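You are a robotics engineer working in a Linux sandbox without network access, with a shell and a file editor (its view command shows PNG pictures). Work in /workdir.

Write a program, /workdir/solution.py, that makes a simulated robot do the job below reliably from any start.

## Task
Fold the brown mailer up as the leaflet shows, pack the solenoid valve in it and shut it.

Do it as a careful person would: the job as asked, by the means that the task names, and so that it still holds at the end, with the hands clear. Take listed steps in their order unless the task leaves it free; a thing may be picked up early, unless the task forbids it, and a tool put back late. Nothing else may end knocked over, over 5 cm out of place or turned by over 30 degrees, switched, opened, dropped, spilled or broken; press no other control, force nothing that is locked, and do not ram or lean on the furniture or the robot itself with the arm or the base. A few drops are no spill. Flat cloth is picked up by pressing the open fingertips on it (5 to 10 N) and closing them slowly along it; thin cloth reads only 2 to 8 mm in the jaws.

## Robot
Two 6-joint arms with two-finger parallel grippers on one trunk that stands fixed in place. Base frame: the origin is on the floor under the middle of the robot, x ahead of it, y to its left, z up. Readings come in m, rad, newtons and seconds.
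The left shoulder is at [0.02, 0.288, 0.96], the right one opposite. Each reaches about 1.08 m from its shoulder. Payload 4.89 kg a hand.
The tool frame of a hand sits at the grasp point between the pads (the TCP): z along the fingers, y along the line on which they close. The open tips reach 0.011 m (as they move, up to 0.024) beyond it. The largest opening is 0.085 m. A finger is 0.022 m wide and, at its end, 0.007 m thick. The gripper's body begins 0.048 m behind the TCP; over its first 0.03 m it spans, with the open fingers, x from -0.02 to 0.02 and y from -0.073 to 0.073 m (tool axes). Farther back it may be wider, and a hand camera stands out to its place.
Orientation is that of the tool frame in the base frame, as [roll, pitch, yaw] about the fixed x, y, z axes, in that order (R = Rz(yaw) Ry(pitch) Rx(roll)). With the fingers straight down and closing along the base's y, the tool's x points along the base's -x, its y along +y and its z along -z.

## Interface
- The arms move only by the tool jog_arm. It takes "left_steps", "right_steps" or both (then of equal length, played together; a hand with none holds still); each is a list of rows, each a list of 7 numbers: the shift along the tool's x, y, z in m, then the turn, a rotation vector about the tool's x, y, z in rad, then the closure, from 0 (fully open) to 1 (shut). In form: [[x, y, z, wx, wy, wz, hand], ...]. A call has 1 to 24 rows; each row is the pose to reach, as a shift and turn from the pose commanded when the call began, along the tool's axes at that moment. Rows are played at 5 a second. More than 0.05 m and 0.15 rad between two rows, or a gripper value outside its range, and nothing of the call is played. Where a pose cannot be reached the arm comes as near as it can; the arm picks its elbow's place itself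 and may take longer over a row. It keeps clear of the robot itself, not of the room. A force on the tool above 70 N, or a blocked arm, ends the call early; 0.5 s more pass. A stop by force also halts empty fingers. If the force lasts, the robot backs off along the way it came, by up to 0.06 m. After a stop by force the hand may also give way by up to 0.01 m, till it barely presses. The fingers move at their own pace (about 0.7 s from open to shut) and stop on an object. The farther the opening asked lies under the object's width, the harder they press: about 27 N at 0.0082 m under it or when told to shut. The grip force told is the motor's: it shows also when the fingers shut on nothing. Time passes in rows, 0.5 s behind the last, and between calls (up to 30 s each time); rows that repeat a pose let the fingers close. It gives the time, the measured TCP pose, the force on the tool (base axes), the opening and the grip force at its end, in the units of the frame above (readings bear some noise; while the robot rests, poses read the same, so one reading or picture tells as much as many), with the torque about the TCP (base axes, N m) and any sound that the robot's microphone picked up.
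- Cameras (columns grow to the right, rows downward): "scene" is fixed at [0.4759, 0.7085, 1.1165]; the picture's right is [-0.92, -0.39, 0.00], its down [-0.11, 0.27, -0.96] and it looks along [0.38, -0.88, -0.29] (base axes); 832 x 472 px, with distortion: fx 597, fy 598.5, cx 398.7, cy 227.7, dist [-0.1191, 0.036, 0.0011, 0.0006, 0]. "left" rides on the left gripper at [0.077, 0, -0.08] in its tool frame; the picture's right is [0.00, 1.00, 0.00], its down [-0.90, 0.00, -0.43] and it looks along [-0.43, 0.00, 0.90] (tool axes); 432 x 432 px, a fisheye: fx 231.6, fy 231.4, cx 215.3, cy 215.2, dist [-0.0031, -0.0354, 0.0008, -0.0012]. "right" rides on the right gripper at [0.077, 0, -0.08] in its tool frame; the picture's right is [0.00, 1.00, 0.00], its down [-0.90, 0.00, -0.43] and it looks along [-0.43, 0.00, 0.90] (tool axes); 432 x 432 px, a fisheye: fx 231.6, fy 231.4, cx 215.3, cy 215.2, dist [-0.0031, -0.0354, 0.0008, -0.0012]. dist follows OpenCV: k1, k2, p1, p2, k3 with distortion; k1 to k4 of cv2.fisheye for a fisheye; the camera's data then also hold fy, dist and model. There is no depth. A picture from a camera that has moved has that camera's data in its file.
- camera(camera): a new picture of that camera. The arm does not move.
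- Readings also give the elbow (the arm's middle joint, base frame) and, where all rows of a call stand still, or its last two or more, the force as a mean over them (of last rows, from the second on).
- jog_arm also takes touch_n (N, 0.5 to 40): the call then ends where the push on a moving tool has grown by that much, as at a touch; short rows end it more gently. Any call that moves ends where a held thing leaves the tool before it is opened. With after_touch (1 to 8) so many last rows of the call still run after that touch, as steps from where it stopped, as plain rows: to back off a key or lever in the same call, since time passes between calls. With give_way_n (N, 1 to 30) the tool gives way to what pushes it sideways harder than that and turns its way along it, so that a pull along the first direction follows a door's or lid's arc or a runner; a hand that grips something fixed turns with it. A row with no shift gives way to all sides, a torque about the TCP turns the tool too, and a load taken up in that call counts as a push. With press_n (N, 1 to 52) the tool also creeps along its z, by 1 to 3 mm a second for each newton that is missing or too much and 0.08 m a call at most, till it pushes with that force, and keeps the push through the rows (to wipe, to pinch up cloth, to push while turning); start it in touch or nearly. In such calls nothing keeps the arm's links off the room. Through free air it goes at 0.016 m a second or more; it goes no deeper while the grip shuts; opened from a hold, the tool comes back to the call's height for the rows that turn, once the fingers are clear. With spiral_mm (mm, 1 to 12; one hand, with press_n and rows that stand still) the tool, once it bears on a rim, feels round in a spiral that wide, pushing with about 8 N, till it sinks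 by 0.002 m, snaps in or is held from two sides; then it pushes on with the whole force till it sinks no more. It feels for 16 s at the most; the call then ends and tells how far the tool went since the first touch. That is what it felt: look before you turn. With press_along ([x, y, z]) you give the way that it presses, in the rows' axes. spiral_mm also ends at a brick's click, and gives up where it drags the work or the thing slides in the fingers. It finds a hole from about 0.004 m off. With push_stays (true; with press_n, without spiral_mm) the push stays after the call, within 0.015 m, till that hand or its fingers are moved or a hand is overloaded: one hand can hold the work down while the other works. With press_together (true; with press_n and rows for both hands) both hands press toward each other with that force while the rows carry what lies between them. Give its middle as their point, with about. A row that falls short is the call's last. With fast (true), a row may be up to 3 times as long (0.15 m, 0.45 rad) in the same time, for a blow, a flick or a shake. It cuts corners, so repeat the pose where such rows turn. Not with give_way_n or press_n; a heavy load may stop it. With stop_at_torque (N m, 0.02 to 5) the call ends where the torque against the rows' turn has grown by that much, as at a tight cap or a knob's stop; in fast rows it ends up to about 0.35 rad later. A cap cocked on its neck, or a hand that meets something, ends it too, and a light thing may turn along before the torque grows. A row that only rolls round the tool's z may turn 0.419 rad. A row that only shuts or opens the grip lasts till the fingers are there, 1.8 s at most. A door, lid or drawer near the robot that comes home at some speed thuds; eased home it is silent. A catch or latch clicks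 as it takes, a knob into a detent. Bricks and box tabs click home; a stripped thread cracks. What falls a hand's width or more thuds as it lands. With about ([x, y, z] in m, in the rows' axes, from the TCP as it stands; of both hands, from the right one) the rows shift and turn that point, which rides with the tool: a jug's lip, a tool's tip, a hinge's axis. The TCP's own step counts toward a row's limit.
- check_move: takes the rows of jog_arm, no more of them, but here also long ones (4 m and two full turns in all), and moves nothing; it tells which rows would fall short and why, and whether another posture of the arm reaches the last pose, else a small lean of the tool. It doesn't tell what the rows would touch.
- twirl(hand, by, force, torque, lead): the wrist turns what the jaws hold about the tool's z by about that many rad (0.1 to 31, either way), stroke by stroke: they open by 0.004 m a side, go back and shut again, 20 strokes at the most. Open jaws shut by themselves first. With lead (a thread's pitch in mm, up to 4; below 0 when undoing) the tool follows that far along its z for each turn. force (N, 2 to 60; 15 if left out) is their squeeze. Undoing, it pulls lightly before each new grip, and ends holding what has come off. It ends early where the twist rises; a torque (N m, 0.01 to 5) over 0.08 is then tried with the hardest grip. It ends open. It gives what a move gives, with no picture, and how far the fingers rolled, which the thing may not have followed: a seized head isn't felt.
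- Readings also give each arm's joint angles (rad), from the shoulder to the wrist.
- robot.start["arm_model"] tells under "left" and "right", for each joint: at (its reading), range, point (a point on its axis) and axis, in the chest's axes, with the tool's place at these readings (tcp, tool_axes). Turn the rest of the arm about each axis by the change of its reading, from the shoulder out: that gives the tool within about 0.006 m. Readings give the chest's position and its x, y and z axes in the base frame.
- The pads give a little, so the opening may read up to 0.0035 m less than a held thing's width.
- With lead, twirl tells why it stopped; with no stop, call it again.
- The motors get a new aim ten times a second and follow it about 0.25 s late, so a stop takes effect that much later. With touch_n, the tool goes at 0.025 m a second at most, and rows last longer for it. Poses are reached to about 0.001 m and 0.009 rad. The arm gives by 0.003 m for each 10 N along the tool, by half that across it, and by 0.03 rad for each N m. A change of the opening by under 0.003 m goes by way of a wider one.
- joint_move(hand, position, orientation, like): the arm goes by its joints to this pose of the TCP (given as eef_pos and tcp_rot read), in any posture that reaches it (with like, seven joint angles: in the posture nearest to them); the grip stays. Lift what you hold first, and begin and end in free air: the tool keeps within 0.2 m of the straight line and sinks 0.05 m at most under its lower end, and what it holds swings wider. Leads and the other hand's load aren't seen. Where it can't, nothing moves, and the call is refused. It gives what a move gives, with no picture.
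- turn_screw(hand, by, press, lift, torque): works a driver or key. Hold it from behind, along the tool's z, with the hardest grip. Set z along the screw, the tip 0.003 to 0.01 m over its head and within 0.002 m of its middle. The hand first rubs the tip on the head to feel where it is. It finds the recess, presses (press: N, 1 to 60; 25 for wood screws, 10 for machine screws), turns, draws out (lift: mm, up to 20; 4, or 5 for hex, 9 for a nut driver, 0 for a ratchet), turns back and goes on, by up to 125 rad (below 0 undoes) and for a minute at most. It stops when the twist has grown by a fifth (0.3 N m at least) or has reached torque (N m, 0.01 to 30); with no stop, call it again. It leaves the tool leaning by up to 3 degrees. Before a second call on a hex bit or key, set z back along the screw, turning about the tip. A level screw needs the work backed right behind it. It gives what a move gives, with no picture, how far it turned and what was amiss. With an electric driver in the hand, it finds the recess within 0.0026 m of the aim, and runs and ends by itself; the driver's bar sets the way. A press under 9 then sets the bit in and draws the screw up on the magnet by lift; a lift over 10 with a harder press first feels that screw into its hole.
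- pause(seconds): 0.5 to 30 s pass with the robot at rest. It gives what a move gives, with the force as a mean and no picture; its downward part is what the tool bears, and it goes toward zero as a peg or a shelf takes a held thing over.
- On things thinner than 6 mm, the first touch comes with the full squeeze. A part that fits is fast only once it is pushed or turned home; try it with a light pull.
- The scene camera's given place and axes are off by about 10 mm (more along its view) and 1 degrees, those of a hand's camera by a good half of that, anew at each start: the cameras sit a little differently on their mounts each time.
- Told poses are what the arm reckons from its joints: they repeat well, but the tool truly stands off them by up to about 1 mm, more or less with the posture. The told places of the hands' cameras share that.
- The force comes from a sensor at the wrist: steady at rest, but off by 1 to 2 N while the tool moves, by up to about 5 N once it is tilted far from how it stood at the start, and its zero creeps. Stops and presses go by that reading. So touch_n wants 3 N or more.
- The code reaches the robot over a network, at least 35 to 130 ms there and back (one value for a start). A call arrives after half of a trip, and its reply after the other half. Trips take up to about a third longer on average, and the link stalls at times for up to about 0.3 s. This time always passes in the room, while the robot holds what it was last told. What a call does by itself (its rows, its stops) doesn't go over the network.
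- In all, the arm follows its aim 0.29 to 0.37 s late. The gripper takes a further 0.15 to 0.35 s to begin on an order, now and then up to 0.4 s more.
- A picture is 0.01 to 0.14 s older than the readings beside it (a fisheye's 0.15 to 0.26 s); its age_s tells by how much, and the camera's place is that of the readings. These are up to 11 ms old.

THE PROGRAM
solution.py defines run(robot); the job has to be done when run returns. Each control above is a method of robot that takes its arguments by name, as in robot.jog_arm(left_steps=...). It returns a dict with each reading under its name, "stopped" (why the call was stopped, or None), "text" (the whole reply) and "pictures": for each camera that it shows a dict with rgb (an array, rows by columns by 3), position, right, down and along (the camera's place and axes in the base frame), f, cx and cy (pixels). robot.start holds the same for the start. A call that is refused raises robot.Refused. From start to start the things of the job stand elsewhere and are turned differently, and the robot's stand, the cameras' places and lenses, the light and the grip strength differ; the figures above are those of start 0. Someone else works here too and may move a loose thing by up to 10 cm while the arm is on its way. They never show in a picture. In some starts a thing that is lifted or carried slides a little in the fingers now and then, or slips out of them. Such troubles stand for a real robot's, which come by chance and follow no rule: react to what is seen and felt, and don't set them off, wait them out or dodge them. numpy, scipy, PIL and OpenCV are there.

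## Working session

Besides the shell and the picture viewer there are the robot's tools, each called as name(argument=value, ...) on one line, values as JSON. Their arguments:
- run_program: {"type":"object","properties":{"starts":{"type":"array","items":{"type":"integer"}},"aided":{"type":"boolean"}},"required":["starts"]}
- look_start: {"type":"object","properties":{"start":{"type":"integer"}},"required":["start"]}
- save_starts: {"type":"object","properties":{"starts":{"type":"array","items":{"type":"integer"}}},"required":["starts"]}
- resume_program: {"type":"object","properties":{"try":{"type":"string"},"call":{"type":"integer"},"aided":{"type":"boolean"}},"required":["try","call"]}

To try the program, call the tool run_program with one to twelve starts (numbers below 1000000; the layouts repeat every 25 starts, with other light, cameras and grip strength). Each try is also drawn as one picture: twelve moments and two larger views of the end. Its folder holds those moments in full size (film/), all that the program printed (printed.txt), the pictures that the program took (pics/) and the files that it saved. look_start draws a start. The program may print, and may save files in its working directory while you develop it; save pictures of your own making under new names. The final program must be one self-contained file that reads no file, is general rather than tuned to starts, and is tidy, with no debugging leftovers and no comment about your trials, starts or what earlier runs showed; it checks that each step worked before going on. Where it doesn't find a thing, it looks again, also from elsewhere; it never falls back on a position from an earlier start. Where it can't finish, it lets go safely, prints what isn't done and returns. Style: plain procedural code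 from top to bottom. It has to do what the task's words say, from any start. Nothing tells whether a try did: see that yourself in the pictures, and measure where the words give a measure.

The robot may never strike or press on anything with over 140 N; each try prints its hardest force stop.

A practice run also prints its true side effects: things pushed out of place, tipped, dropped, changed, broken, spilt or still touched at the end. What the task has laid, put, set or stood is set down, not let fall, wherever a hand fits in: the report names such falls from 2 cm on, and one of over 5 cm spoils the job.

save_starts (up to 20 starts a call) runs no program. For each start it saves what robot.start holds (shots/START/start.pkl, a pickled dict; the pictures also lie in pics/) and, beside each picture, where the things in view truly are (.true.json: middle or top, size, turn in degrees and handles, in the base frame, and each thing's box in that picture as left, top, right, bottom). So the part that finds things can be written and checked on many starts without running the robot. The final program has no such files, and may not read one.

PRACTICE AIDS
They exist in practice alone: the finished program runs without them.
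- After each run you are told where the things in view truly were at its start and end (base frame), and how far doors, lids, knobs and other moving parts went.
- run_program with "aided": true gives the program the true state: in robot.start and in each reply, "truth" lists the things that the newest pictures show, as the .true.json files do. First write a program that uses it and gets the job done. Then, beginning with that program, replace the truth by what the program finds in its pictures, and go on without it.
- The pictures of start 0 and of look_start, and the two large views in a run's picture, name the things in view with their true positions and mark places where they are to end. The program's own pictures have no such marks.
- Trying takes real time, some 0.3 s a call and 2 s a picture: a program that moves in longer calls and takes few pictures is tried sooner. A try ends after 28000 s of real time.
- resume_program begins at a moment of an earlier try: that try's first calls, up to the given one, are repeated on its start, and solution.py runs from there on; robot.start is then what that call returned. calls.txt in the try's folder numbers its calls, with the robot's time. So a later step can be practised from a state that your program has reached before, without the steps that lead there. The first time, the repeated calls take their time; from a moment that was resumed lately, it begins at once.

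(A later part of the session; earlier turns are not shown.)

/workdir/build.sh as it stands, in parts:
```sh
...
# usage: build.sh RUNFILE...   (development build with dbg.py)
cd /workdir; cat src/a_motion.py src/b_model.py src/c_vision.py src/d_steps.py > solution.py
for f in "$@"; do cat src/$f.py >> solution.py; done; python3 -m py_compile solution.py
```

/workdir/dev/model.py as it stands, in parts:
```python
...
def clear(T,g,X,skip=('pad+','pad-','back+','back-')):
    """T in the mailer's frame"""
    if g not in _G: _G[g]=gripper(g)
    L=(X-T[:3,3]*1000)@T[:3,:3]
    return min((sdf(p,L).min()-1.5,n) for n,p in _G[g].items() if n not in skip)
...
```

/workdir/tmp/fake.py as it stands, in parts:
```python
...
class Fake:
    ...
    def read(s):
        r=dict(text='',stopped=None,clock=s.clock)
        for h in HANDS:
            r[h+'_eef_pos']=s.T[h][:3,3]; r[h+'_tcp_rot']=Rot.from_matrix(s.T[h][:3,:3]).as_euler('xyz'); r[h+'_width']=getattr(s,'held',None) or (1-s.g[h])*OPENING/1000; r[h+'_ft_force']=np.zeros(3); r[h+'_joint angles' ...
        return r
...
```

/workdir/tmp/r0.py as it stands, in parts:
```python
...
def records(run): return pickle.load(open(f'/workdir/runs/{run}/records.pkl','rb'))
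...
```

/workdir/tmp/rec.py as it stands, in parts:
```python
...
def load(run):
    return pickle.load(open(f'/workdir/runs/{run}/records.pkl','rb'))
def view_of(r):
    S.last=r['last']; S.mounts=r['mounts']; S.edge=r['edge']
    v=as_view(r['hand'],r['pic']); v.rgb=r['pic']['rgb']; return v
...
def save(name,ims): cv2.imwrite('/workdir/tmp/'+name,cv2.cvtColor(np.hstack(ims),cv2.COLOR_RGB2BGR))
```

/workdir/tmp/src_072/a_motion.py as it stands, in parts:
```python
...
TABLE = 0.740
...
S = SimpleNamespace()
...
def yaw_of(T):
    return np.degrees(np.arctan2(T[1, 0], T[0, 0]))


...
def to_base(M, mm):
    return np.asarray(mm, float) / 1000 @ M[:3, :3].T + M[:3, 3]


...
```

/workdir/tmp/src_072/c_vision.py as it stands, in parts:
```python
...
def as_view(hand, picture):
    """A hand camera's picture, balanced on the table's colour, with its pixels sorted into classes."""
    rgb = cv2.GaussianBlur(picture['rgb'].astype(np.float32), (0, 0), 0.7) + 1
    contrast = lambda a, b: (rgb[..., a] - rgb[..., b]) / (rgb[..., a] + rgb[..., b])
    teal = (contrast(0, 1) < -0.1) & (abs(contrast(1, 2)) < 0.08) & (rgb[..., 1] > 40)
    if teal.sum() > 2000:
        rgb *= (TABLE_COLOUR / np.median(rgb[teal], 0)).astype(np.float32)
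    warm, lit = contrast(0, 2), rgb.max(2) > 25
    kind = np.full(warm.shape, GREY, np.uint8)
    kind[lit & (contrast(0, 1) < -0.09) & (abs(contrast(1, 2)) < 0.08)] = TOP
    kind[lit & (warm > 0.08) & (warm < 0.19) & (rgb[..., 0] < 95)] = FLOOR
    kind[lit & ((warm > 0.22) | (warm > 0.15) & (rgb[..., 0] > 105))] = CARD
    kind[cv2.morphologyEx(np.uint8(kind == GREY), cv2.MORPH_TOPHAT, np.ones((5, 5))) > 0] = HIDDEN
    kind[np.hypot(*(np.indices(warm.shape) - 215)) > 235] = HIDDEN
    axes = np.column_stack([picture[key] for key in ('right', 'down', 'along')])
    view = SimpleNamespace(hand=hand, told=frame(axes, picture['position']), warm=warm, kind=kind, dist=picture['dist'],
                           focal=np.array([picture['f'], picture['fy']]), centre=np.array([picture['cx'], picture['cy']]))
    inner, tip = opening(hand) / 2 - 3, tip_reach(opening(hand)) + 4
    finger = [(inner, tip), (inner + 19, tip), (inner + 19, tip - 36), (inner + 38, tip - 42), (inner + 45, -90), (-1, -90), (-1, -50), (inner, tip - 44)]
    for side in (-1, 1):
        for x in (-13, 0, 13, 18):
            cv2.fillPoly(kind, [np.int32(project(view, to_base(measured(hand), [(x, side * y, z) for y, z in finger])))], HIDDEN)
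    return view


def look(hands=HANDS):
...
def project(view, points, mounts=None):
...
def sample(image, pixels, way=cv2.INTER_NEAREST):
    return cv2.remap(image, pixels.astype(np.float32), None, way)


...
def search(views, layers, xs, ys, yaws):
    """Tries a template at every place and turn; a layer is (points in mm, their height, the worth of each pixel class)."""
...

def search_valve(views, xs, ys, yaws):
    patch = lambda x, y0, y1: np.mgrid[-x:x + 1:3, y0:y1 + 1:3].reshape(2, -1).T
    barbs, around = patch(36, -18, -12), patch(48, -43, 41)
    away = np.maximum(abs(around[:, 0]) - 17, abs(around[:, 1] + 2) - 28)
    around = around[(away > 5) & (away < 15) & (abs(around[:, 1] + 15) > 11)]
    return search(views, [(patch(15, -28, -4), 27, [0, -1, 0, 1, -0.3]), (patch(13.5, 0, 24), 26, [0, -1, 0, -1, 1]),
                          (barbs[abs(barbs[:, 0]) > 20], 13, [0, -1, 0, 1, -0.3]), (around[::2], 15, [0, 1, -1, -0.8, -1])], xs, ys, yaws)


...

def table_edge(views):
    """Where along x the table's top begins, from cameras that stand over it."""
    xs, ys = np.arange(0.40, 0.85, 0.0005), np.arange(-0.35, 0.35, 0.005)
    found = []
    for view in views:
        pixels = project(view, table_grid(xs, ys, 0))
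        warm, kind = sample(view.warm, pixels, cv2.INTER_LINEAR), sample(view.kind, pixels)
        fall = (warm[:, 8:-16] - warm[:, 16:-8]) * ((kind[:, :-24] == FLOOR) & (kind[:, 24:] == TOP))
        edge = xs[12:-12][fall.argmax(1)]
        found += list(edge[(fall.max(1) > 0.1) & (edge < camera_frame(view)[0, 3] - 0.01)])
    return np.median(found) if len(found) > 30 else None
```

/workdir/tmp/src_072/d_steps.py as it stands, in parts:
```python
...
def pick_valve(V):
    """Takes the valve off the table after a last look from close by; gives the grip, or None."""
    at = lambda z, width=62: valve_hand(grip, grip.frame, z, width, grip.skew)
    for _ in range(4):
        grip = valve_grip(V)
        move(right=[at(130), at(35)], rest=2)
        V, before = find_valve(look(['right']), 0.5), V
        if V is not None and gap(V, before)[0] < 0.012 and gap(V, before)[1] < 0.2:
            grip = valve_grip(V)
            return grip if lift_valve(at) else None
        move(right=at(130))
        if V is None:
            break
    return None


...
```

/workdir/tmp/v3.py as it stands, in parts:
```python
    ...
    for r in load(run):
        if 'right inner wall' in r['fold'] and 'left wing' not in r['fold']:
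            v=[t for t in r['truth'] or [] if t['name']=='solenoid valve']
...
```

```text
truly, at the start (base frame, m): brown mailer middle [0.707, 0.059, 0.741], turned -68.0 degrees; solenoid valve middle [0.829, -0.222, 0.753], turned -43.0 degrees; brown mailer inside top [0.711, 0.061, 0.743], turned -68.0 degrees; brown mailer left inner wall middle [0.639, 0.228, 0.741], turned to 0.0 degrees (shut 90.0, open 0.0); brown mailer left wall top middle [0.65, 0.2, 0.741], turned to 0.0 degrees (shut 90.0, open 0.0); brown mailer left front ear middle [0.59, 0.135, 0.741], turned to -0.0 degrees (shut 90.0, open 0.0); brown mailer left outer wall middle [0.662, 0.172, 0.741], turned to -0.0 degrees (shut 90.0, open 0.0); brown mailer left back ear middle [0.739, 0.195, 0.741], turned to 0.0 degrees (shut 90.0, open 0.0); brown mailer front wall middle [0.632, 0.029, 0.741], turned to 0.0 degrees (shut 90.0, open 0.0); brown mailer right front ear middle [0.676, -0.076, 0.741], turned to -0.0 degrees (shut 90.0, open 0.0); brown mailer right inner wall middle [0.776, -0.11, 0.741], turned to 0.0 degrees (shut 90.0, open 0.0); brown mailer right wall top middle [0.764, -0.081, 0.741], turned to 0.0 degrees (shut 90.0, open 0.0); brown mailer left lid wing middle [0.82, 0.215, 0.741], turned to 0.0 degrees (shut 90.0, open 0.0); brown mailer back wall middle [0.783, 0.09, 0.741], turned to -0.0 degrees (shut 90.0, open 0.0); brown mailer right outer wall middle [0.753, -0.053, 0.741], turned to -0.0 degrees (shut 90.0, open 0.0); brown mailer lid middle [0.857, 0.12, 0.741], turned to -0.0 degrees (shut 90.0, open 0.0)
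truly, at the end (base frame, m): brown mailer right wall top middle [0.653, -0.089, 0.797], turned to 87.5 degrees (shut 90.0, open 0.0); brown mailer left wall top middle [0.647, 0.091, 0.797], turned to 90.1 degrees (shut 90.0, open 0.0); brown mailer right outer wall middle [0.653, -0.093, 0.769], turned to 89.5 degrees (shut 90.0, open 0.0); brown mailer left outer wall middle [0.647, 0.094, 0.769], turned to 89.5 degrees (shut 90.0, open 0.0); brown mailer right inner wall middle [0.653, -0.085, 0.77], turned to 91.7 degrees (shut 90.0, open 0.0); brown mailer left inner wall middle [0.647, 0.087, 0.77], turned to 89.2 degrees (shut 90.0, open 0.0); brown mailer lid middle [0.65, 0.001, 0.794], turned to 91.1 degrees (shut 90.0, open 0.0); brown mailer front wall middle [0.595, -0.001, 0.769], turned to 87.5 degrees (shut 90.0, open 0.0); brown mailer tuck flap middle [0.599, -0.001, 0.768], turned to 88.4 degrees (shut 90.0, open 0.0)
truly, parts that move: brown mailer left inner wall turns from 90 (shut) to 0 (open) degrees: 0 at the start, 0 to 109.7 on the way, 89.2 at the end; brown mailer left wall top turns from 90 (shut) to 0 (open) degrees: 0 at the start, 0 to 99.1 on the way, 90.1 at the end; brown mailer left front ear turns from 90 (shut) to 0 (open) degrees: -0 at the start, -0 to 156 on the way, 89.5 at the end; brown mailer left outer wall turns from 90 (shut) to 0 (open) degrees: -0 at the start, -0 to 90.5 on the way, 89.5 at the end; brown mailer left back ear turns from 90 (shut) to 0 (open) degrees: 0 at the start, -1.6 to 152.2 on the way, 89.5 at the end; brown mailer front wall turns from 90 (shut) to 0 (open) degrees: 0 at the start, -1.1 to 133.2 on the way, 87.5 at the end; brown mailer right front ear turns from 90 (shut) to 0 (open)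 degrees: -0 at the start, -0 to 158.9 on the way, 89.5 at the end; brown mailer right inner wall turns from 90 (shut) to 0 (open) degrees: 0 at the start, 0 to 109.3 on the way, 91.7 at the end
The mailer is folded, packed and shut.

start 246: the program ran to its end; ended at 464 s after 223 calls; force stops 0; side effects: none; picture: runs/072_start246/film.png
truly, at the start (base frame, m): brown mailer middle [0.771, 0.131, 0.741], turned -99.0 degrees; solenoid valve middle [0.97, -0.105, 0.753], turned -163.0 degrees; brown mailer inside top [0.775, 0.13, 0.743], turned -99.0 degrees; brown mailer left front ear middle [0.711, 0.256, 0.741], turned to -0.0 degrees (shut 90.0, open 0.0); brown mailer front wall middle [0.691, 0.144, 0.741], turned to 0.0 degrees (shut 90.0, open 0.0); brown mailer left outer wall middle [0.791, 0.25, 0.741], turned to -0.0 degrees (shut 90.0, open 0.0); brown mailer left wall top middle [0.796, 0.28, 0.741], turned to 0.0 degrees (shut 90.0, open 0.0); brown mailer left inner wall middle [0.801, 0.31, 0.741], turned to 0.0 degrees (shut 90.0, open 0.0); brown mailer right front ear middle [0.673, 0.032, 0.741], turned to -0.0 degrees (shut 90.0, open 0.0); brown mailer left back ear middle [0.869, 0.229, 0.741], turned to 0.0 degrees (shut 90.0, open 0.0); brown mailer right inner wall middle [0.741, -0.049, 0.741], turned to 0.0 degrees (shut 90.0, open 0.0); brown mailer back wall middle [0.852, 0.117, 0.741], turned to -0.0 degrees (shut 90.0, open 0.0); brown mailer right outer wall middle [0.751, 0.011, 0.741], turned to -0.0 degrees (shut 90.0, open 0.0); brown mailer right wall top middle [0.746, -0.019, 0.741], turned to 0.0 degrees (shut 90.0, open 0.0); brown mailer right back ear middle [0.831, 0.005, 0.741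], turned to 0.0 degrees (shut 90.0, open 0.0); brown mailer left lid wing middle [0.948, 0.204, 0.741], turned to 0.0 degrees (shut 90.0, open 0.0)
truly, at the end (base frame, m): brown mailer middle [0.655, 0.005, 0.741], turned -89.0 degrees; brown mailer left wall top middle [0.653, 0.095, 0.797], turned to 90.4 degrees (shut 90.0, open 0.0); brown mailer right wall top middle [0.657, -0.085, 0.797], turned to 89.1 degrees (shut 90.0, open 0.0); brown mailer left outer wall middle [0.653, 0.098, 0.769], turned to 89.5 degrees (shut 90.0, open 0.0); brown mailer right outer wall middle [0.657, -0.089, 0.769], turned to 89.5 degrees (shut 90.0, open 0.0); brown mailer right lid wing middle [0.657, -0.075, 0.774], turned to 95.1 degrees (shut 90.0, open 0.0); brown mailer left inner wall middle [0.653, 0.091, 0.769], turned to 88.9 degrees (shut 90.0, open 0.0); brown mailer right inner wall middle [0.657, -0.082, 0.77], turned to 90.2 degrees (shut 90.0, open 0.0); brown mailer lid middle [0.655, 0.005, 0.794], turned to 91.1 degrees (shut 90.0, open 0.0); brown mailer front wall middle [0.6, 0.003, 0.769], turned to 88.8 degrees (shut 90.0, open 0.0); brown mailer tuck flap middle [0.604, 0.004, 0.768], turned to 88.4 degrees (shut 90.0, open 0.0); brown mailer back wall middle [0.708, 0.006, 0.769], turned to 91.4 degrees (shut 90.0, open 0.0)
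truly, parts that move: brown mailer left front ear turns from 90 (shut) to 0 (open) degrees: -0 at the start, -0 to 155.7 on the way, 89.5 at the end; brown mailer front wall turns from 90 (shut) to 0 (open) degrees: 0 at the start, -1.1 to 133.4 on the way, 88.8 at the end; brown mailer left outer wall turns from 90 (shut) to 0 (open) degrees: -0 at the start, -0 to 90.5 on the way, 89.5 at the end; brown mailer left wall top turns from 90 (shut) to 0 (open) degrees: 0 at the start, 0 to 99.3 on the way, 90.4 at the end; brown mailer left inner wall turns from 90 (shut) to 0 (open) degrees: 0 at the start, 0 to 108.6 on the way, 88.9 at the end; brown mailer right front ear turns from 90 (shut) to 0 (open) degrees: -0 at the start, -0 to 158.1 on the way, 89.5 at the end; brown mailer left back ear turns from 90 (shut) to 0 (open) degrees: 0 at the start, -0.4 to 153.4 on the way, 89.5 at the end; brown mailer right inner wall turns from 90 (shut) to 0 (open) degrees: 0 at the start, 0 to 108.6 on the way, 90.2 at the end
The mailer is folded, packed and shut.

start 247: the program ran to its end; ended at 486 s after 239 calls; force stops 0; side effects: none; picture: runs/072_start247/film.png
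truly, at the start (base frame, m): brown mailer middle [0.784, -0.099, 0.741], turned -24.0 degrees; solenoid valve middle [0.823, -0.304, 0.753], turned 131.0 degrees; brown mailer inside top [0.786, -0.096, 0.743], turned -24.0 degrees; brown mailer left inner wall middle [0.618, -0.025, 0.741], turned to 0.0 degrees (shut 90.0, open 0.0); brown mailer left wall top middle [0.646, -0.038, 0.741], turned to 0.0 degrees (shut 90.0, open 0.0); brown mailer left back ear middle [0.713, 0.02, 0.741], turned to 0.0 degrees (shut 90.0, open 0.0); brown mailer left outer wall middle [0.674, -0.05, 0.741], turned to -0.0 degrees (shut 90.0, open 0.0); brown mailer left lid wing middle [0.757, 0.09, 0.741], turned to 0.0 degrees (shut 90.0, open 0.0); brown mailer left front ear middle [0.648, -0.126, 0.741], turned to -0.0 degrees (shut 90.0, open 0.0); brown mailer back wall middle [0.818, -0.025, 0.741], turned to -0.0 degrees (shut 90.0, open 0.0); brown mailer lid middle [0.85, 0.048, 0.741], turned to -0.0 degrees (shut 90.0, open 0.0); brown mailer front wall middle [0.751, -0.174, 0.741], turned to 0.0 degrees (shut 90.0, open 0.0); brown mailer tuck flap middle [0.881, 0.118, 0.741], turned to -0.0 degrees (shut 90.0, open 0.0); brown mailer right front ear middle [0.855, -0.219, 0.741], turned to -0.0 degrees (shut 90.0, open 0.0)
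truly, at the end (base frame, m): brown mailer right wall top middle [0.662, -0.086, 0.797], turned to 88.1 degrees (shut 90.0, open 0.0); brown mailer left wall top middle [0.656, 0.095, 0.797], turned to 90.1 degrees (shut 90.0, open 0.0); brown mailer right outer wall middle [0.662, -0.089, 0.769], turned to 89.5 degrees (shut 90.0, open 0.0); brown mailer left outer wall middle [0.656, 0.098, 0.769], turned to 89.5 degrees (shut 90.0, open 0.0); brown mailer left lid wing middle [0.657, 0.085, 0.774], turned to 93.2 degrees (shut 90.0, open 0.0); brown mailer right inner wall middle [0.662, -0.082, 0.77], turned to 91.2 degrees (shut 90.0, open 0.0); brown mailer left inner wall middle [0.657, 0.091, 0.769], turned to 89.2 degrees (shut 90.0, open 0.0); brown mailer lid middle [0.659, 0.004, 0.794], turned to 91.1 degrees (shut 90.0, open 0.0); brown mailer front wall middle [0.605, 0.003, 0.769], turned to 89.0 degrees (shut 90.0, open 0.0); brown mailer tuck flap middle [0.608, 0.003, 0.768], turned to 88.4 degrees (shut 90.0, open 0.0); brown mailer back wall middle [0.712, 0.006, 0.769], turned to 91.4 degrees (shut 90.0, open 0.0)
truly, parts that move: brown mailer left inner wall turns from 90 (shut) to 0 (open) degrees: 0 at the start, -0.1 to 108.1 on the way, 89.2 at the end; brown mailer left wall top turns from 90 (shut) to 0 (open) degrees: 0 at the start, -0.1 to 99.2 on the way, 90.1 at the end; brown mailer left back ear turns from 90 (shut) to 0 (open) degrees: 0 at the start, -0.7 to 153.4 on the way, 89.5 at the end; brown mailer left outer wall turns from 90 (shut) to 0 (open) degrees: -0 at the start, -0 to 90.5 on the way, 89.5 at the end; brown mailer left lid wing turns from 90 (shut) to 0 (open) degrees: 0 at the start, 0 to 162 on the way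, 93.2 at the end; brown mailer left front ear turns from 90 (shut) to 0 (open) degrees: -0 at the start, -1.8 to 156.5 on the way, 89.5 at the end; brown mailer back wall turns from 90 (shut) to 0 (open) degrees: -0 at the start, -0.6 to 134.6 on the way, 91.4 at the end; brown mailer lid turns from 90 (shut) to 0 (open) degrees: -0 at the start, -11.3 to 91.2 on the way, 91.1 at the end
The mailer is folded, packed and shut.
```

```bash
cd /workdir && python3 sheet.py 072 | cut -c1-130
```

```text
runs/072_start236 ['249'] The mailer is folded, packed and shut.
runs/072_start237 ['216'] The mailer is folded, packed and shut.
runs/072_start238 ['219'] The mailer is folded, packed and shut.
runs/072_start239 ['202'] The mailer is folded, packed and shut.
runs/072_start240 ['228'] The mailer is folded, packed and shut.
runs/072_start241 ['197'] The mailer is folded, packed and shut.
runs/072_start242 ['221'] The mailer is folded, packed and shut.
runs/072_start243 ['206'] The mailer is folded, packed and shut.
runs/072_start244 ['210'] The mailer is folded, packed and shut.
runs/072_start245 ['209'] The mailer is folded, packed and shut.
runs/072_start246 ['209'] The mailer is folded, packed and shut.
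runs/072_start247 ['225'] The mailer is folded, packed and shut.
```

View /workdir/tmp/sheet_072.png

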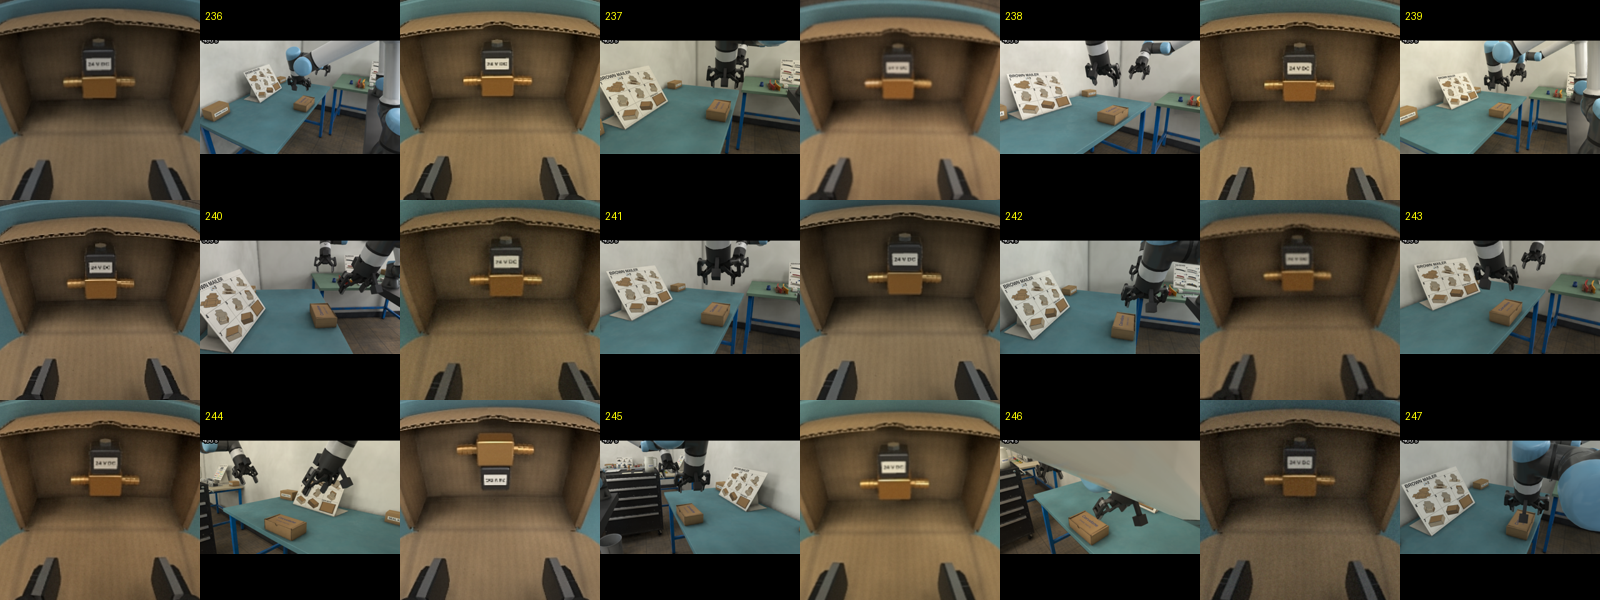

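```bash
cd /workdir && python3 - <<'EOF'
p='src/c_vision.py'; s=open(p).read()
old=s[s.index('def search_valve'):s.index('def table_edge')]
new='''def valve_templates():
    """The valve's brass body, grey coil and barbs with the bare table round them: as it lies, and as it stands on end."""
    patch = lambda x, y0, y1: np.mgrid[-x:x + 1:3, y0:y1 + 1:3].reshape(2, -1).T
    brass, grey = [0, -1, 0, 1, -0.3], [0, -1, 0, -1, 1]
    barbs, around = patch(36, -3, 3), patch(48, -43, 41)
    barbs = barbs[abs(barbs[:, 0]) > 20]
    beside = lambda away: around[(away > 5) & (away < 15) & (abs(around[:, 1] + 15) > 11)][::2]
    rim = around[abs(abs(around).max(1) - 24) < 4][::2]
    return ([(patch(15, -28, -4), 27, brass), (patch(13.5, 0, 24), 26, grey), (barbs - [0, 15], 13, brass),
             (beside(np.maximum(abs(around[:, 0]) - 17, abs(around[:, 1] + 2) - 28)), 15, [0, 1, -1, -0.8, -1])],
            [(patch(13.5, -12, 12), 54, grey), (barbs, 14, brass), (rim, 54, [0, 1, -1, 0, -0.5])])


LYING, STANDING = valve_templates()


def span(middle, half, step):
    return middle + np.arange(-half, half + step / 2, step)


def find_valve(views, template=LYING, enough=0.63):
    """The valve's frame from the picture that shows it best, or None."""
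    found = []
    for view in views:
        _, V = search([view], template, np.arange(S.edge, 1.12, 0.003), np.arange(-0.7, 0.45, 0.003), range(0, 360, 15))
        found.append(search([view], template, span(V[0, 3], 0.008, 0.001), span(V[1, 3], 0.008, 0.001), span(yaw_of(V), 18, 3)))
    score, V = max(found, key=lambda hit: hit[0])
    log('valve score %.2f' % score)
    return V if score > enough else None


'''
new=new.replace('''    beside = lambda away: around[(away > 5) & (away < 15) & (abs(around[:, 1] + 15) > 11)][::2]
''','''    away = np.maximum(abs(around[:, 0]) - 17, abs(around[:, 1] + 2) - 28)
    beside = around[(away > 5) & (away < 15) & (abs(around[:, 1] + 15) > 11)][::2]
''').replace('''(barbs - [0, 15], 13, brass),
             (beside(np.maximum(abs(around[:, 0]) - 17, abs(around[:, 1] + 2) - 28)), 15, [0, 1, -1, -0.8, -1])],''','''(barbs - [0, 15], 13, brass), (beside, 15, [0, 1, -1, -0.8, -1])],''')
s=s.replace(old,new); open(p,'w').write(s)
p='src/d_steps.py'; s=open(p).read()
s=s.replace("find_valve(look(['right']), 0.5)","find_valve(look(['right']), enough=0.5)")
open(p,'w').write(s)
EOF
cat > tmp/c5.py <<'EOF'
exec(open('/workdir/tmp/rec.py').read())
sc=[]
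def log(*a): sc.append(a[0].split()[-1])
for run,lo,hi in (('071_start29',184,250),('048_start29',204,226)):
    for r in load(run):
        if r['hand']=='right' and lo<r['call']<=hi:
            v=view_of(r); sc.clear()
            A=find_valve([v],LYING,-1); B=find_valve([v],STANDING,-1)
            t=[o for o in r['truth'] or [] if o['name']=='solenoid valve']
            print(run,r['call'],sc,'stand',B[:2,3].round(3),round(yaw_of(B))%180,'true',t and (t[0]['centre'],t[0]['yaw']%180,t[0]['tilt']))
EOF
python3 tmp/c5.py
```

```text
071_start29 185 ['0.63', '0.49'] stand [ 0.848 -0.303] 153 true ([0.903, -0.323, 0.753], 88.0, 0)
071_start29 187 ['0.85', '0.52'] stand [ 0.866 -0.325] 6 true ([0.903, -0.323, 0.753], 88.0, 0)
071_start29 189 ['0.81', '0.36'] stand [ 0.86  -0.324] 0 true ([0.903, -0.323, 0.753], 88.0, 0)
071_start29 203 ['0.47', '0.77'] stand [ 0.694 -0.146] 60 true ([0.694, -0.144, 0.769], 58.0, 90)
071_start29 205 ['0.50', '0.89'] stand [ 0.697 -0.142] 57 true ([0.694, -0.144, 0.769], 58.0, 90)
071_start29 208 ['0.61', '0.65'] stand [ 0.694 -0.149] 54 true ([0.694, -0.144, 0.769], 58.0, 90)
071_start29 210 ['0.57', '0.52'] stand [ 1.109 -0.1  ] 90 true ([0.694, -0.144, 0.769], 58.0, 90)
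071_start29 212 ['0.55', '0.49'] stand [ 0.693 -0.151] 60 true ([0.694, -0.144, 0.769], 58.0, 90)
071_start29 214 ['0.56', '0.85'] stand [ 0.695 -0.144] 57 true ([0.694, -0.144, 0.769], 58.0, 90)
071_start29 222 ['0.53', '0.86'] stand [ 0.696 -0.143] 60 true ([0.694, -0.144, 0.769], 58.0, 90)
071_start29 225 ['0.50', '0.84'] stand [ 0.696 -0.142] 60 true ([0.694, -0.144, 0.769], 58.0, 90)
071_start29 227 ['0.51', '0.77'] stand [ 0.694 -0.149] 54 true ([0.694, -0.144, 0.769], 58.0, 90)
071_start29 229 ['0.57', '0.55'] stand [ 0.699 -0.151] 54 true ([0.694, -0.144, 0.769], 58.0, 90)
071_start29 231 ['0.56', '0.72'] stand [ 0.694 -0.147] 60 true ([0.694, -0.144, 0.769], 58.0, 90)
071_start29 233 ['0.56', '0.85'] stand [ 0.696 -0.144] 63 true ([0.694, -0.144, 0.769], 58.0, 90)
071_start29 236 ['0.49', '0.81'] stand [ 0.697 -0.144] 60 true ([0.694, -0.144, 0.769], 58.0, 90)
071_start29 238 ['0.59', '0.64'] stand [ 0.696 -0.139] 57 true ([0.694, -0.144, 0.769], 58.0, 90)
071_start29 241 ['0.50', '0.77'] stand [ 0.693 -0.148] 57 true ([0.694, -0.144, 0.769], 58.0, 90)
071_start29 243 ['0.57', '0.54'] stand [ 1.11 -0.1 ] 96 true ([0.694, -0.144, 0.769], 58.0, 90)
071_start29 245 ['0.56', '0.73'] stand [ 0.692 -0.149] 66 true ([0.694, -0.144, 0.769], 58.0, 90)
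071_start29 247 ['0.54', '0.83'] stand [ 0.695 -0.144] 60 true ([0.694, -0.144, 0.769], 58.0, 90)
071_start29 250 ['0.50', '0.82'] stand [ 0.696 -0.143] 60 true ([0.694, -0.144, 0.769], 58.0, 90)
048_start29 206 ['0.90', '0.49'] stand [ 0.665 -0.116] 162 true ([0.67, -0.113, 0.754], 143.0, 178)
048_start29 208 ['0.65', '0.41'] stand [ 0.665 -0.088] 72 true ([0.67, -0.113, 0.754], 143.0, 178)
048_start29 215 ['0.98', '0.57'] stand [ 0.666 -0.105] 0 true ([0.67, -0.113, 0.754], 143.0, 178)
048_start29 218 ['0.97', '0.56'] stand [ 0.667 -0.106] 3 true ([0.67, -0.113, 0.754], 143.0, 178)
048_start29 220 ['0.90', '0.48'] stand [ 0.663 -0.124] 144 true ([0.67, -0.113, 0.754], 143.0, 178)
```

```bash
cd /workdir && cat > tmp/c6.py <<'EOF'
exec(open('/workdir/tmp/rec.py').read())
import glob, os
from multiprocessing import Pool
cv2.setNumThreads(1)
def log(*a): pass
def best(v,T,x0,x1):
    _, V = search([v], T, np.arange(x0, x1, 0.003), np.arange(-0.7, 0.45, 0.003), range(0, 360, 15))
    return search([v], T, span(V[0, 3], 0.008, 0.001), span(V[1, 3], 0.008, 0.001), span(yaw_of(V), 18, 3))
def job(run):
    out=[]
    rs=load(run)
    for i,r in enumerate(rs):
        if r['edge'] is None: continue
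        z=r['pic']['position'][2]; w=r['last'][r['hand']+'_width']
        if not (w>0.05 and z>1.0 and r['hand']=='right' or 'right inner wall' in r['fold'] and 'left wing' not in r['fold'] and i%2): continue
        v=view_of(r)
        t=[o for o in r['truth'] or [] if o['name']=='solenoid valve']
        for x0,x1 in((S.edge,1.05),(1.05,1.12)):
            for nm,T in(('L',LYING),('S',STANDING)):
                s,V=best(v,T,x0,x1)
                real=bool(t) and np.linalg.norm(V[:2,3]-t[0]['centre'][:2])<0.05
                out.append((nm,x0==1.05,real,round(float(s),2),run,r['call'],V[:2,3].round(2).tolist()))
    return out
runs=[os.path.basename(d) for p in('045','046','050','057','071') for d in glob.glob(f'/workdir/runs/{p}_start*') if os.path.exists(d+'/records.pkl')]
with Pool(os.cpu_count()) as p: res=sum(p.map(job,runs),[])
pickle.dump(res,open('/workdir/tmp/c6.pkl','wb'))
for nm in 'LS':
    for far in(False,True):
        f=sorted([r for r in res if r[0]==nm and r[1]==far and not r[2]],key=lambda r:-r[3])
        print(nm,'far' if far else 'near',len(f),[r[3:] for r in f[:6]])
EOF
nproc; time timeout 560 python3 tmp/c6.py
```

```text
2
L near 76 [(0.56, '071_start29', 275, [1.04, -0.17]), (0.56, '071_start29', 289, [1.04, -0.17]), (0.55, '071_start29', 214, [1.04, -0.15]), (0.55, '071_start29', 233, [1.04, -0.18]), (0.55, '071_start29', 261, [1.04, -0.17]), (0.55, '071_start29', 303, [1.04, -0.17])]
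L far 221 [(0.68, '046_start36', 183, [1.11, -0.27]), (0.58, '071_start29', 210, [1.06, -0.13]), (0.58, '071_start29', 257, [1.08, -0.04]), (0.58, '071_start29', 261, [1.11, -0.25]), (0.58, '071_start29', 285, [1.08, -0.04]), (0.57, '045_start9', 157, [1.07, -0.15])]
S near 55 [(0.52, '071_start29', 285, [1.04, -0.13]), (0.51, '071_start29', 243, [1.04, -0.13]), (0.51, '071_start29', 257, [1.04, -0.13]), (0.51, '071_start29', 271, [1.04, -0.13]), (0.5, '071_start29', 210, [1.04, -0.13]), (0.49, '071_start29', 185, [0.85, -0.3])]
S far 221 [(0.56, '071_start29', 214, [1.1, -0.11]), (0.56, '071_start29', 233, [1.1, -0.11]), (0.56, '071_start29', 289, [1.1, -0.11]), (0.55, '071_start29', 247, [1.1, -0.11]), (0.55, '071_start29', 261, [1.1, -0.11]), (0.55, '071_start29', 275, [1.1, -0.11])]
real	1m7.820s
user	1m53.596s
sys	0m5.349s
```

```bash
cd /workdir && cat > tmp/c7.py <<'EOF'
exec(open('/workdir/tmp/rec.py').read())
ims=[]
for run,call,xy in(('046_start36',183,(1.11,-0.27)),('071_start29',275,(1.04,-0.17)),('071_start29',210,(1.06,-0.13))):
    r=[r for r in load(run) if r['call']==call][0]; v=view_of(r)
    im=v.rgb.copy(); p=project(v,np.array([[*xy,TABLE+0.02]]))[0]; cv2.circle(im,(int(p[0]),int(p[1])),22,(255,255,0),1); ims.append(im)
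save('c7.png',ims)
EOF
python3 tmp/c7.py
```

```text
(no output)
```

View /workdir/tmp/c7.png

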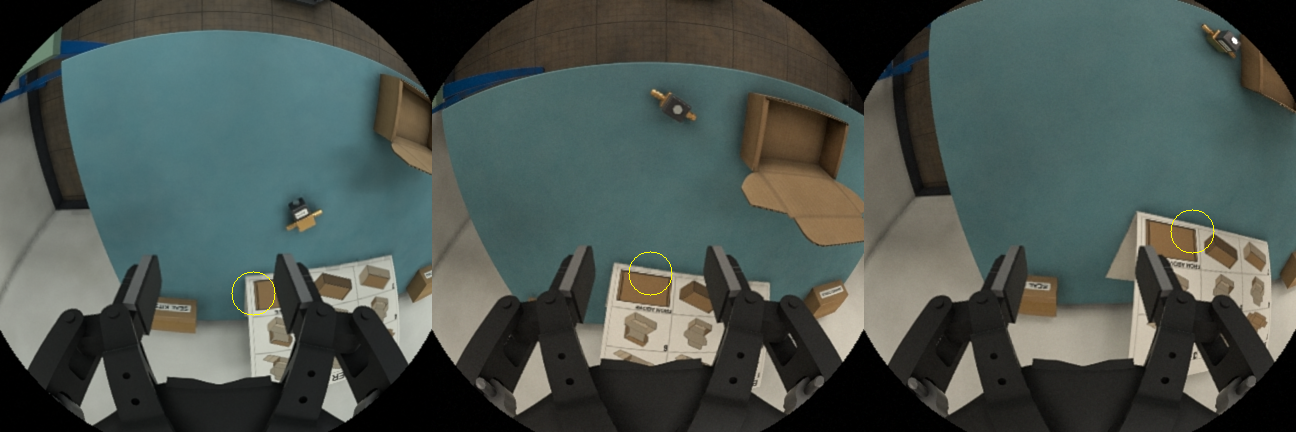

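```bash
cd /workdir && python3 - <<'EOF'
p='src/c_vision.py'; s=open(p).read()
s=s.replace("warm=warm, kind=kind, dist=picture['dist'],","warm=warm, bright=rgb.max(2), kind=kind, dist=picture['dist'],")
s=s.replace("([(patch(15, -28, -4), 27, brass), (patch(13.5, 0, 24), 26, grey), (barbs","([(patch(13.5, 0, 24), 26, grey), (patch(15, -28, -4), 27, brass), (barbs")
open(p,'w').write(s)
EOF
cat > tmp/c8.py <<'EOF'
exec(open('/workdir/tmp/rec.py').read())
import glob, os
from multiprocessing import Pool
cv2.setNumThreads(1)
def log(*a): pass
def best(v,T,x0,x1):
    _, V = search([v], T, np.arange(x0, x1, 0.003), np.arange(-0.7, 0.45, 0.003), range(0, 360, 15))
    return search([v], T, span(V[0, 3], 0.008, 0.001), span(V[1, 3], 0.008, 0.001), span(yaw_of(V), 18, 3))
def job(run):
    out=[]
    for i,r in enumerate(load(run)):
        w=r['last'][r['hand']+'_width']
        if r['edge'] is None: r['edge']=0.56
        if not (r['hand']=='right' and (w>0.05 or i<10 or 'right inner wall' in r['fold']) and 'left wing' not in r['fold']): continue
        v=view_of(r)
        t=[o for o in r['truth'] or [] if o['name']=='solenoid valve']
        for x0,x1 in((S.edge,1.0),(1.0,1.12)):
            for nm,T in(('L',LYING),('S',STANDING))[:1+run.startswith('071')]:
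                s,V=best(v,T,x0,x1)
                real=bool(t) and np.linalg.norm(V[:2,3]-t[0]['centre'][:2])<0.03
                coil,z,_=T[0]
                b=sample(v.bright,project(v,to_base(V,np.c_[coil,np.full(len(coil),z)]))[None])
                out.append((nm,real,round(float(s),2),round(float(np.percentile(b,25))),run,r['call'],V[:2,3].round(2).tolist()))
    return out
runs=[os.path.basename(d) for p in('045','046','047','048','050','057','071') for d in glob.glob(f'/workdir/runs/{p}_start*') if os.path.exists(d+'/records.pkl')]
with Pool(os.cpu_count()) as p: res=sum(p.map(job,runs),[])
pickle.dump(res,open('/workdir/tmp/c8.pkl','wb'))
for nm in 'LS':
    R=[r for r in res if r[0]==nm and r[1] and r[2]>0.5]; F=[r for r in res if r[0]==nm and not r[1] and r[2]>0.47]
    print(nm,'real',len(R),np.percentile([r[3] for r in R],[0,50,90,99,100]),sorted(R,key=lambda r:-r[3])[:4])
    print(nm,'false',len(F),np.percentile([r[3] for r in F],[0,5,25,50,100]))
    print('  top',[r[2:] for r in sorted(F,key=lambda r:-r[2])[:8]])
    print('  dark',[r[2:] for r in sorted([r for r in F if r[3]<100],key=lambda r:-r[2])[:6]])
EOF
time timeout 570 python3 tmp/c8.py
```

```text
L real 384 [ 34.    60.    67.    91.68 116.  ] [('L', np.True_, 0.7, 116, '046_start40', 15, [0.92, -0.31]), ('L', np.True_, 0.62, 111, '047_start50', 15, [0.73, -0.23]), ('L', np.True_, 0.69, 105, '050_start100', 15, [0.72, -0.23]), ('L', np.True_, 0.92, 95, '057_start116', 148, [0.75, -0.28])]
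L false 140 [ 41.    63.45 120.75 132.   199.  ]
  top [(0.68, 139, '046_start36', 183, [1.11, -0.27]), (0.61, 53, '071_start29', 208, [0.7, -0.11]), (0.59, 49, '045_start3', 170, [0.67, 0.02]), (0.58, 159, '045_start6', 6, [1.07, -0.01]), (0.58, 125, '045_start6', 12, [1.02, 0.16]), (0.58, 144, '045_start0', 9, [1.11, -0.16]), (0.58, 145, '046_start44', 9, [1.07, -0.07]), (0.58, 137, '047_start59', 55, [1.05, -0.27])]
  dark [(0.61, 53, '071_start29', 208, [0.7, -0.11]), (0.59, 49, '045_start3', 170, [0.67, 0.02]), (0.55, 64, '071_start29', 212, [0.7, -0.1]), (0.54, 49, '046_start43', 169, [0.63, 0.01]), (0.51, 41, '047_start59', 24, [0.79, -0.19]), (0.51, 52, '057_start114', 172, [0.64, -0.01])]
S real 43 [44.   59.   66.   81.74 83.  ] [('S', np.True_, 0.51, 83, '071_start29', 243, [0.7, -0.15]), ('S', np.True_, 0.53, 80, '071_start29', 285, [0.7, -0.15]), ('S', np.True_, 0.54, 78, '071_start29', 271, [0.7, -0.15]), ('S', np.True_, 0.52, 78, '071_start29', 299, [0.7, -0.15])]
S false 16 [ 50.    56.75 186.5  193.   206.  ]
  top [(0.56, 177, '071_start29', 214, [1.1, -0.11]), (0.56, 193, '071_start29', 289, [1.1, -0.11]), (0.55, 194, '071_start29', 233, [1.1, -0.11]), (0.55, 192, '071_start29', 247, [1.1, -0.11]), (0.55, 189, '071_start29', 261, [1.1, -0.11]), (0.55, 193, '071_start29', 275, [1.1, -0.11]), (0.54, 205, '071_start29', 229, [1.12, -0.09]), (0.54, 200, '071_start29', 243, [1.11, -0.1])]
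  dark [(0.52, 59, '071_start29', 187, [0.87, -0.32]), (0.49, 50, '071_start29', 185, [0.85, -0.3])]
real	1m41.071s
user	3m7.802s
sys	0m7.412s
```

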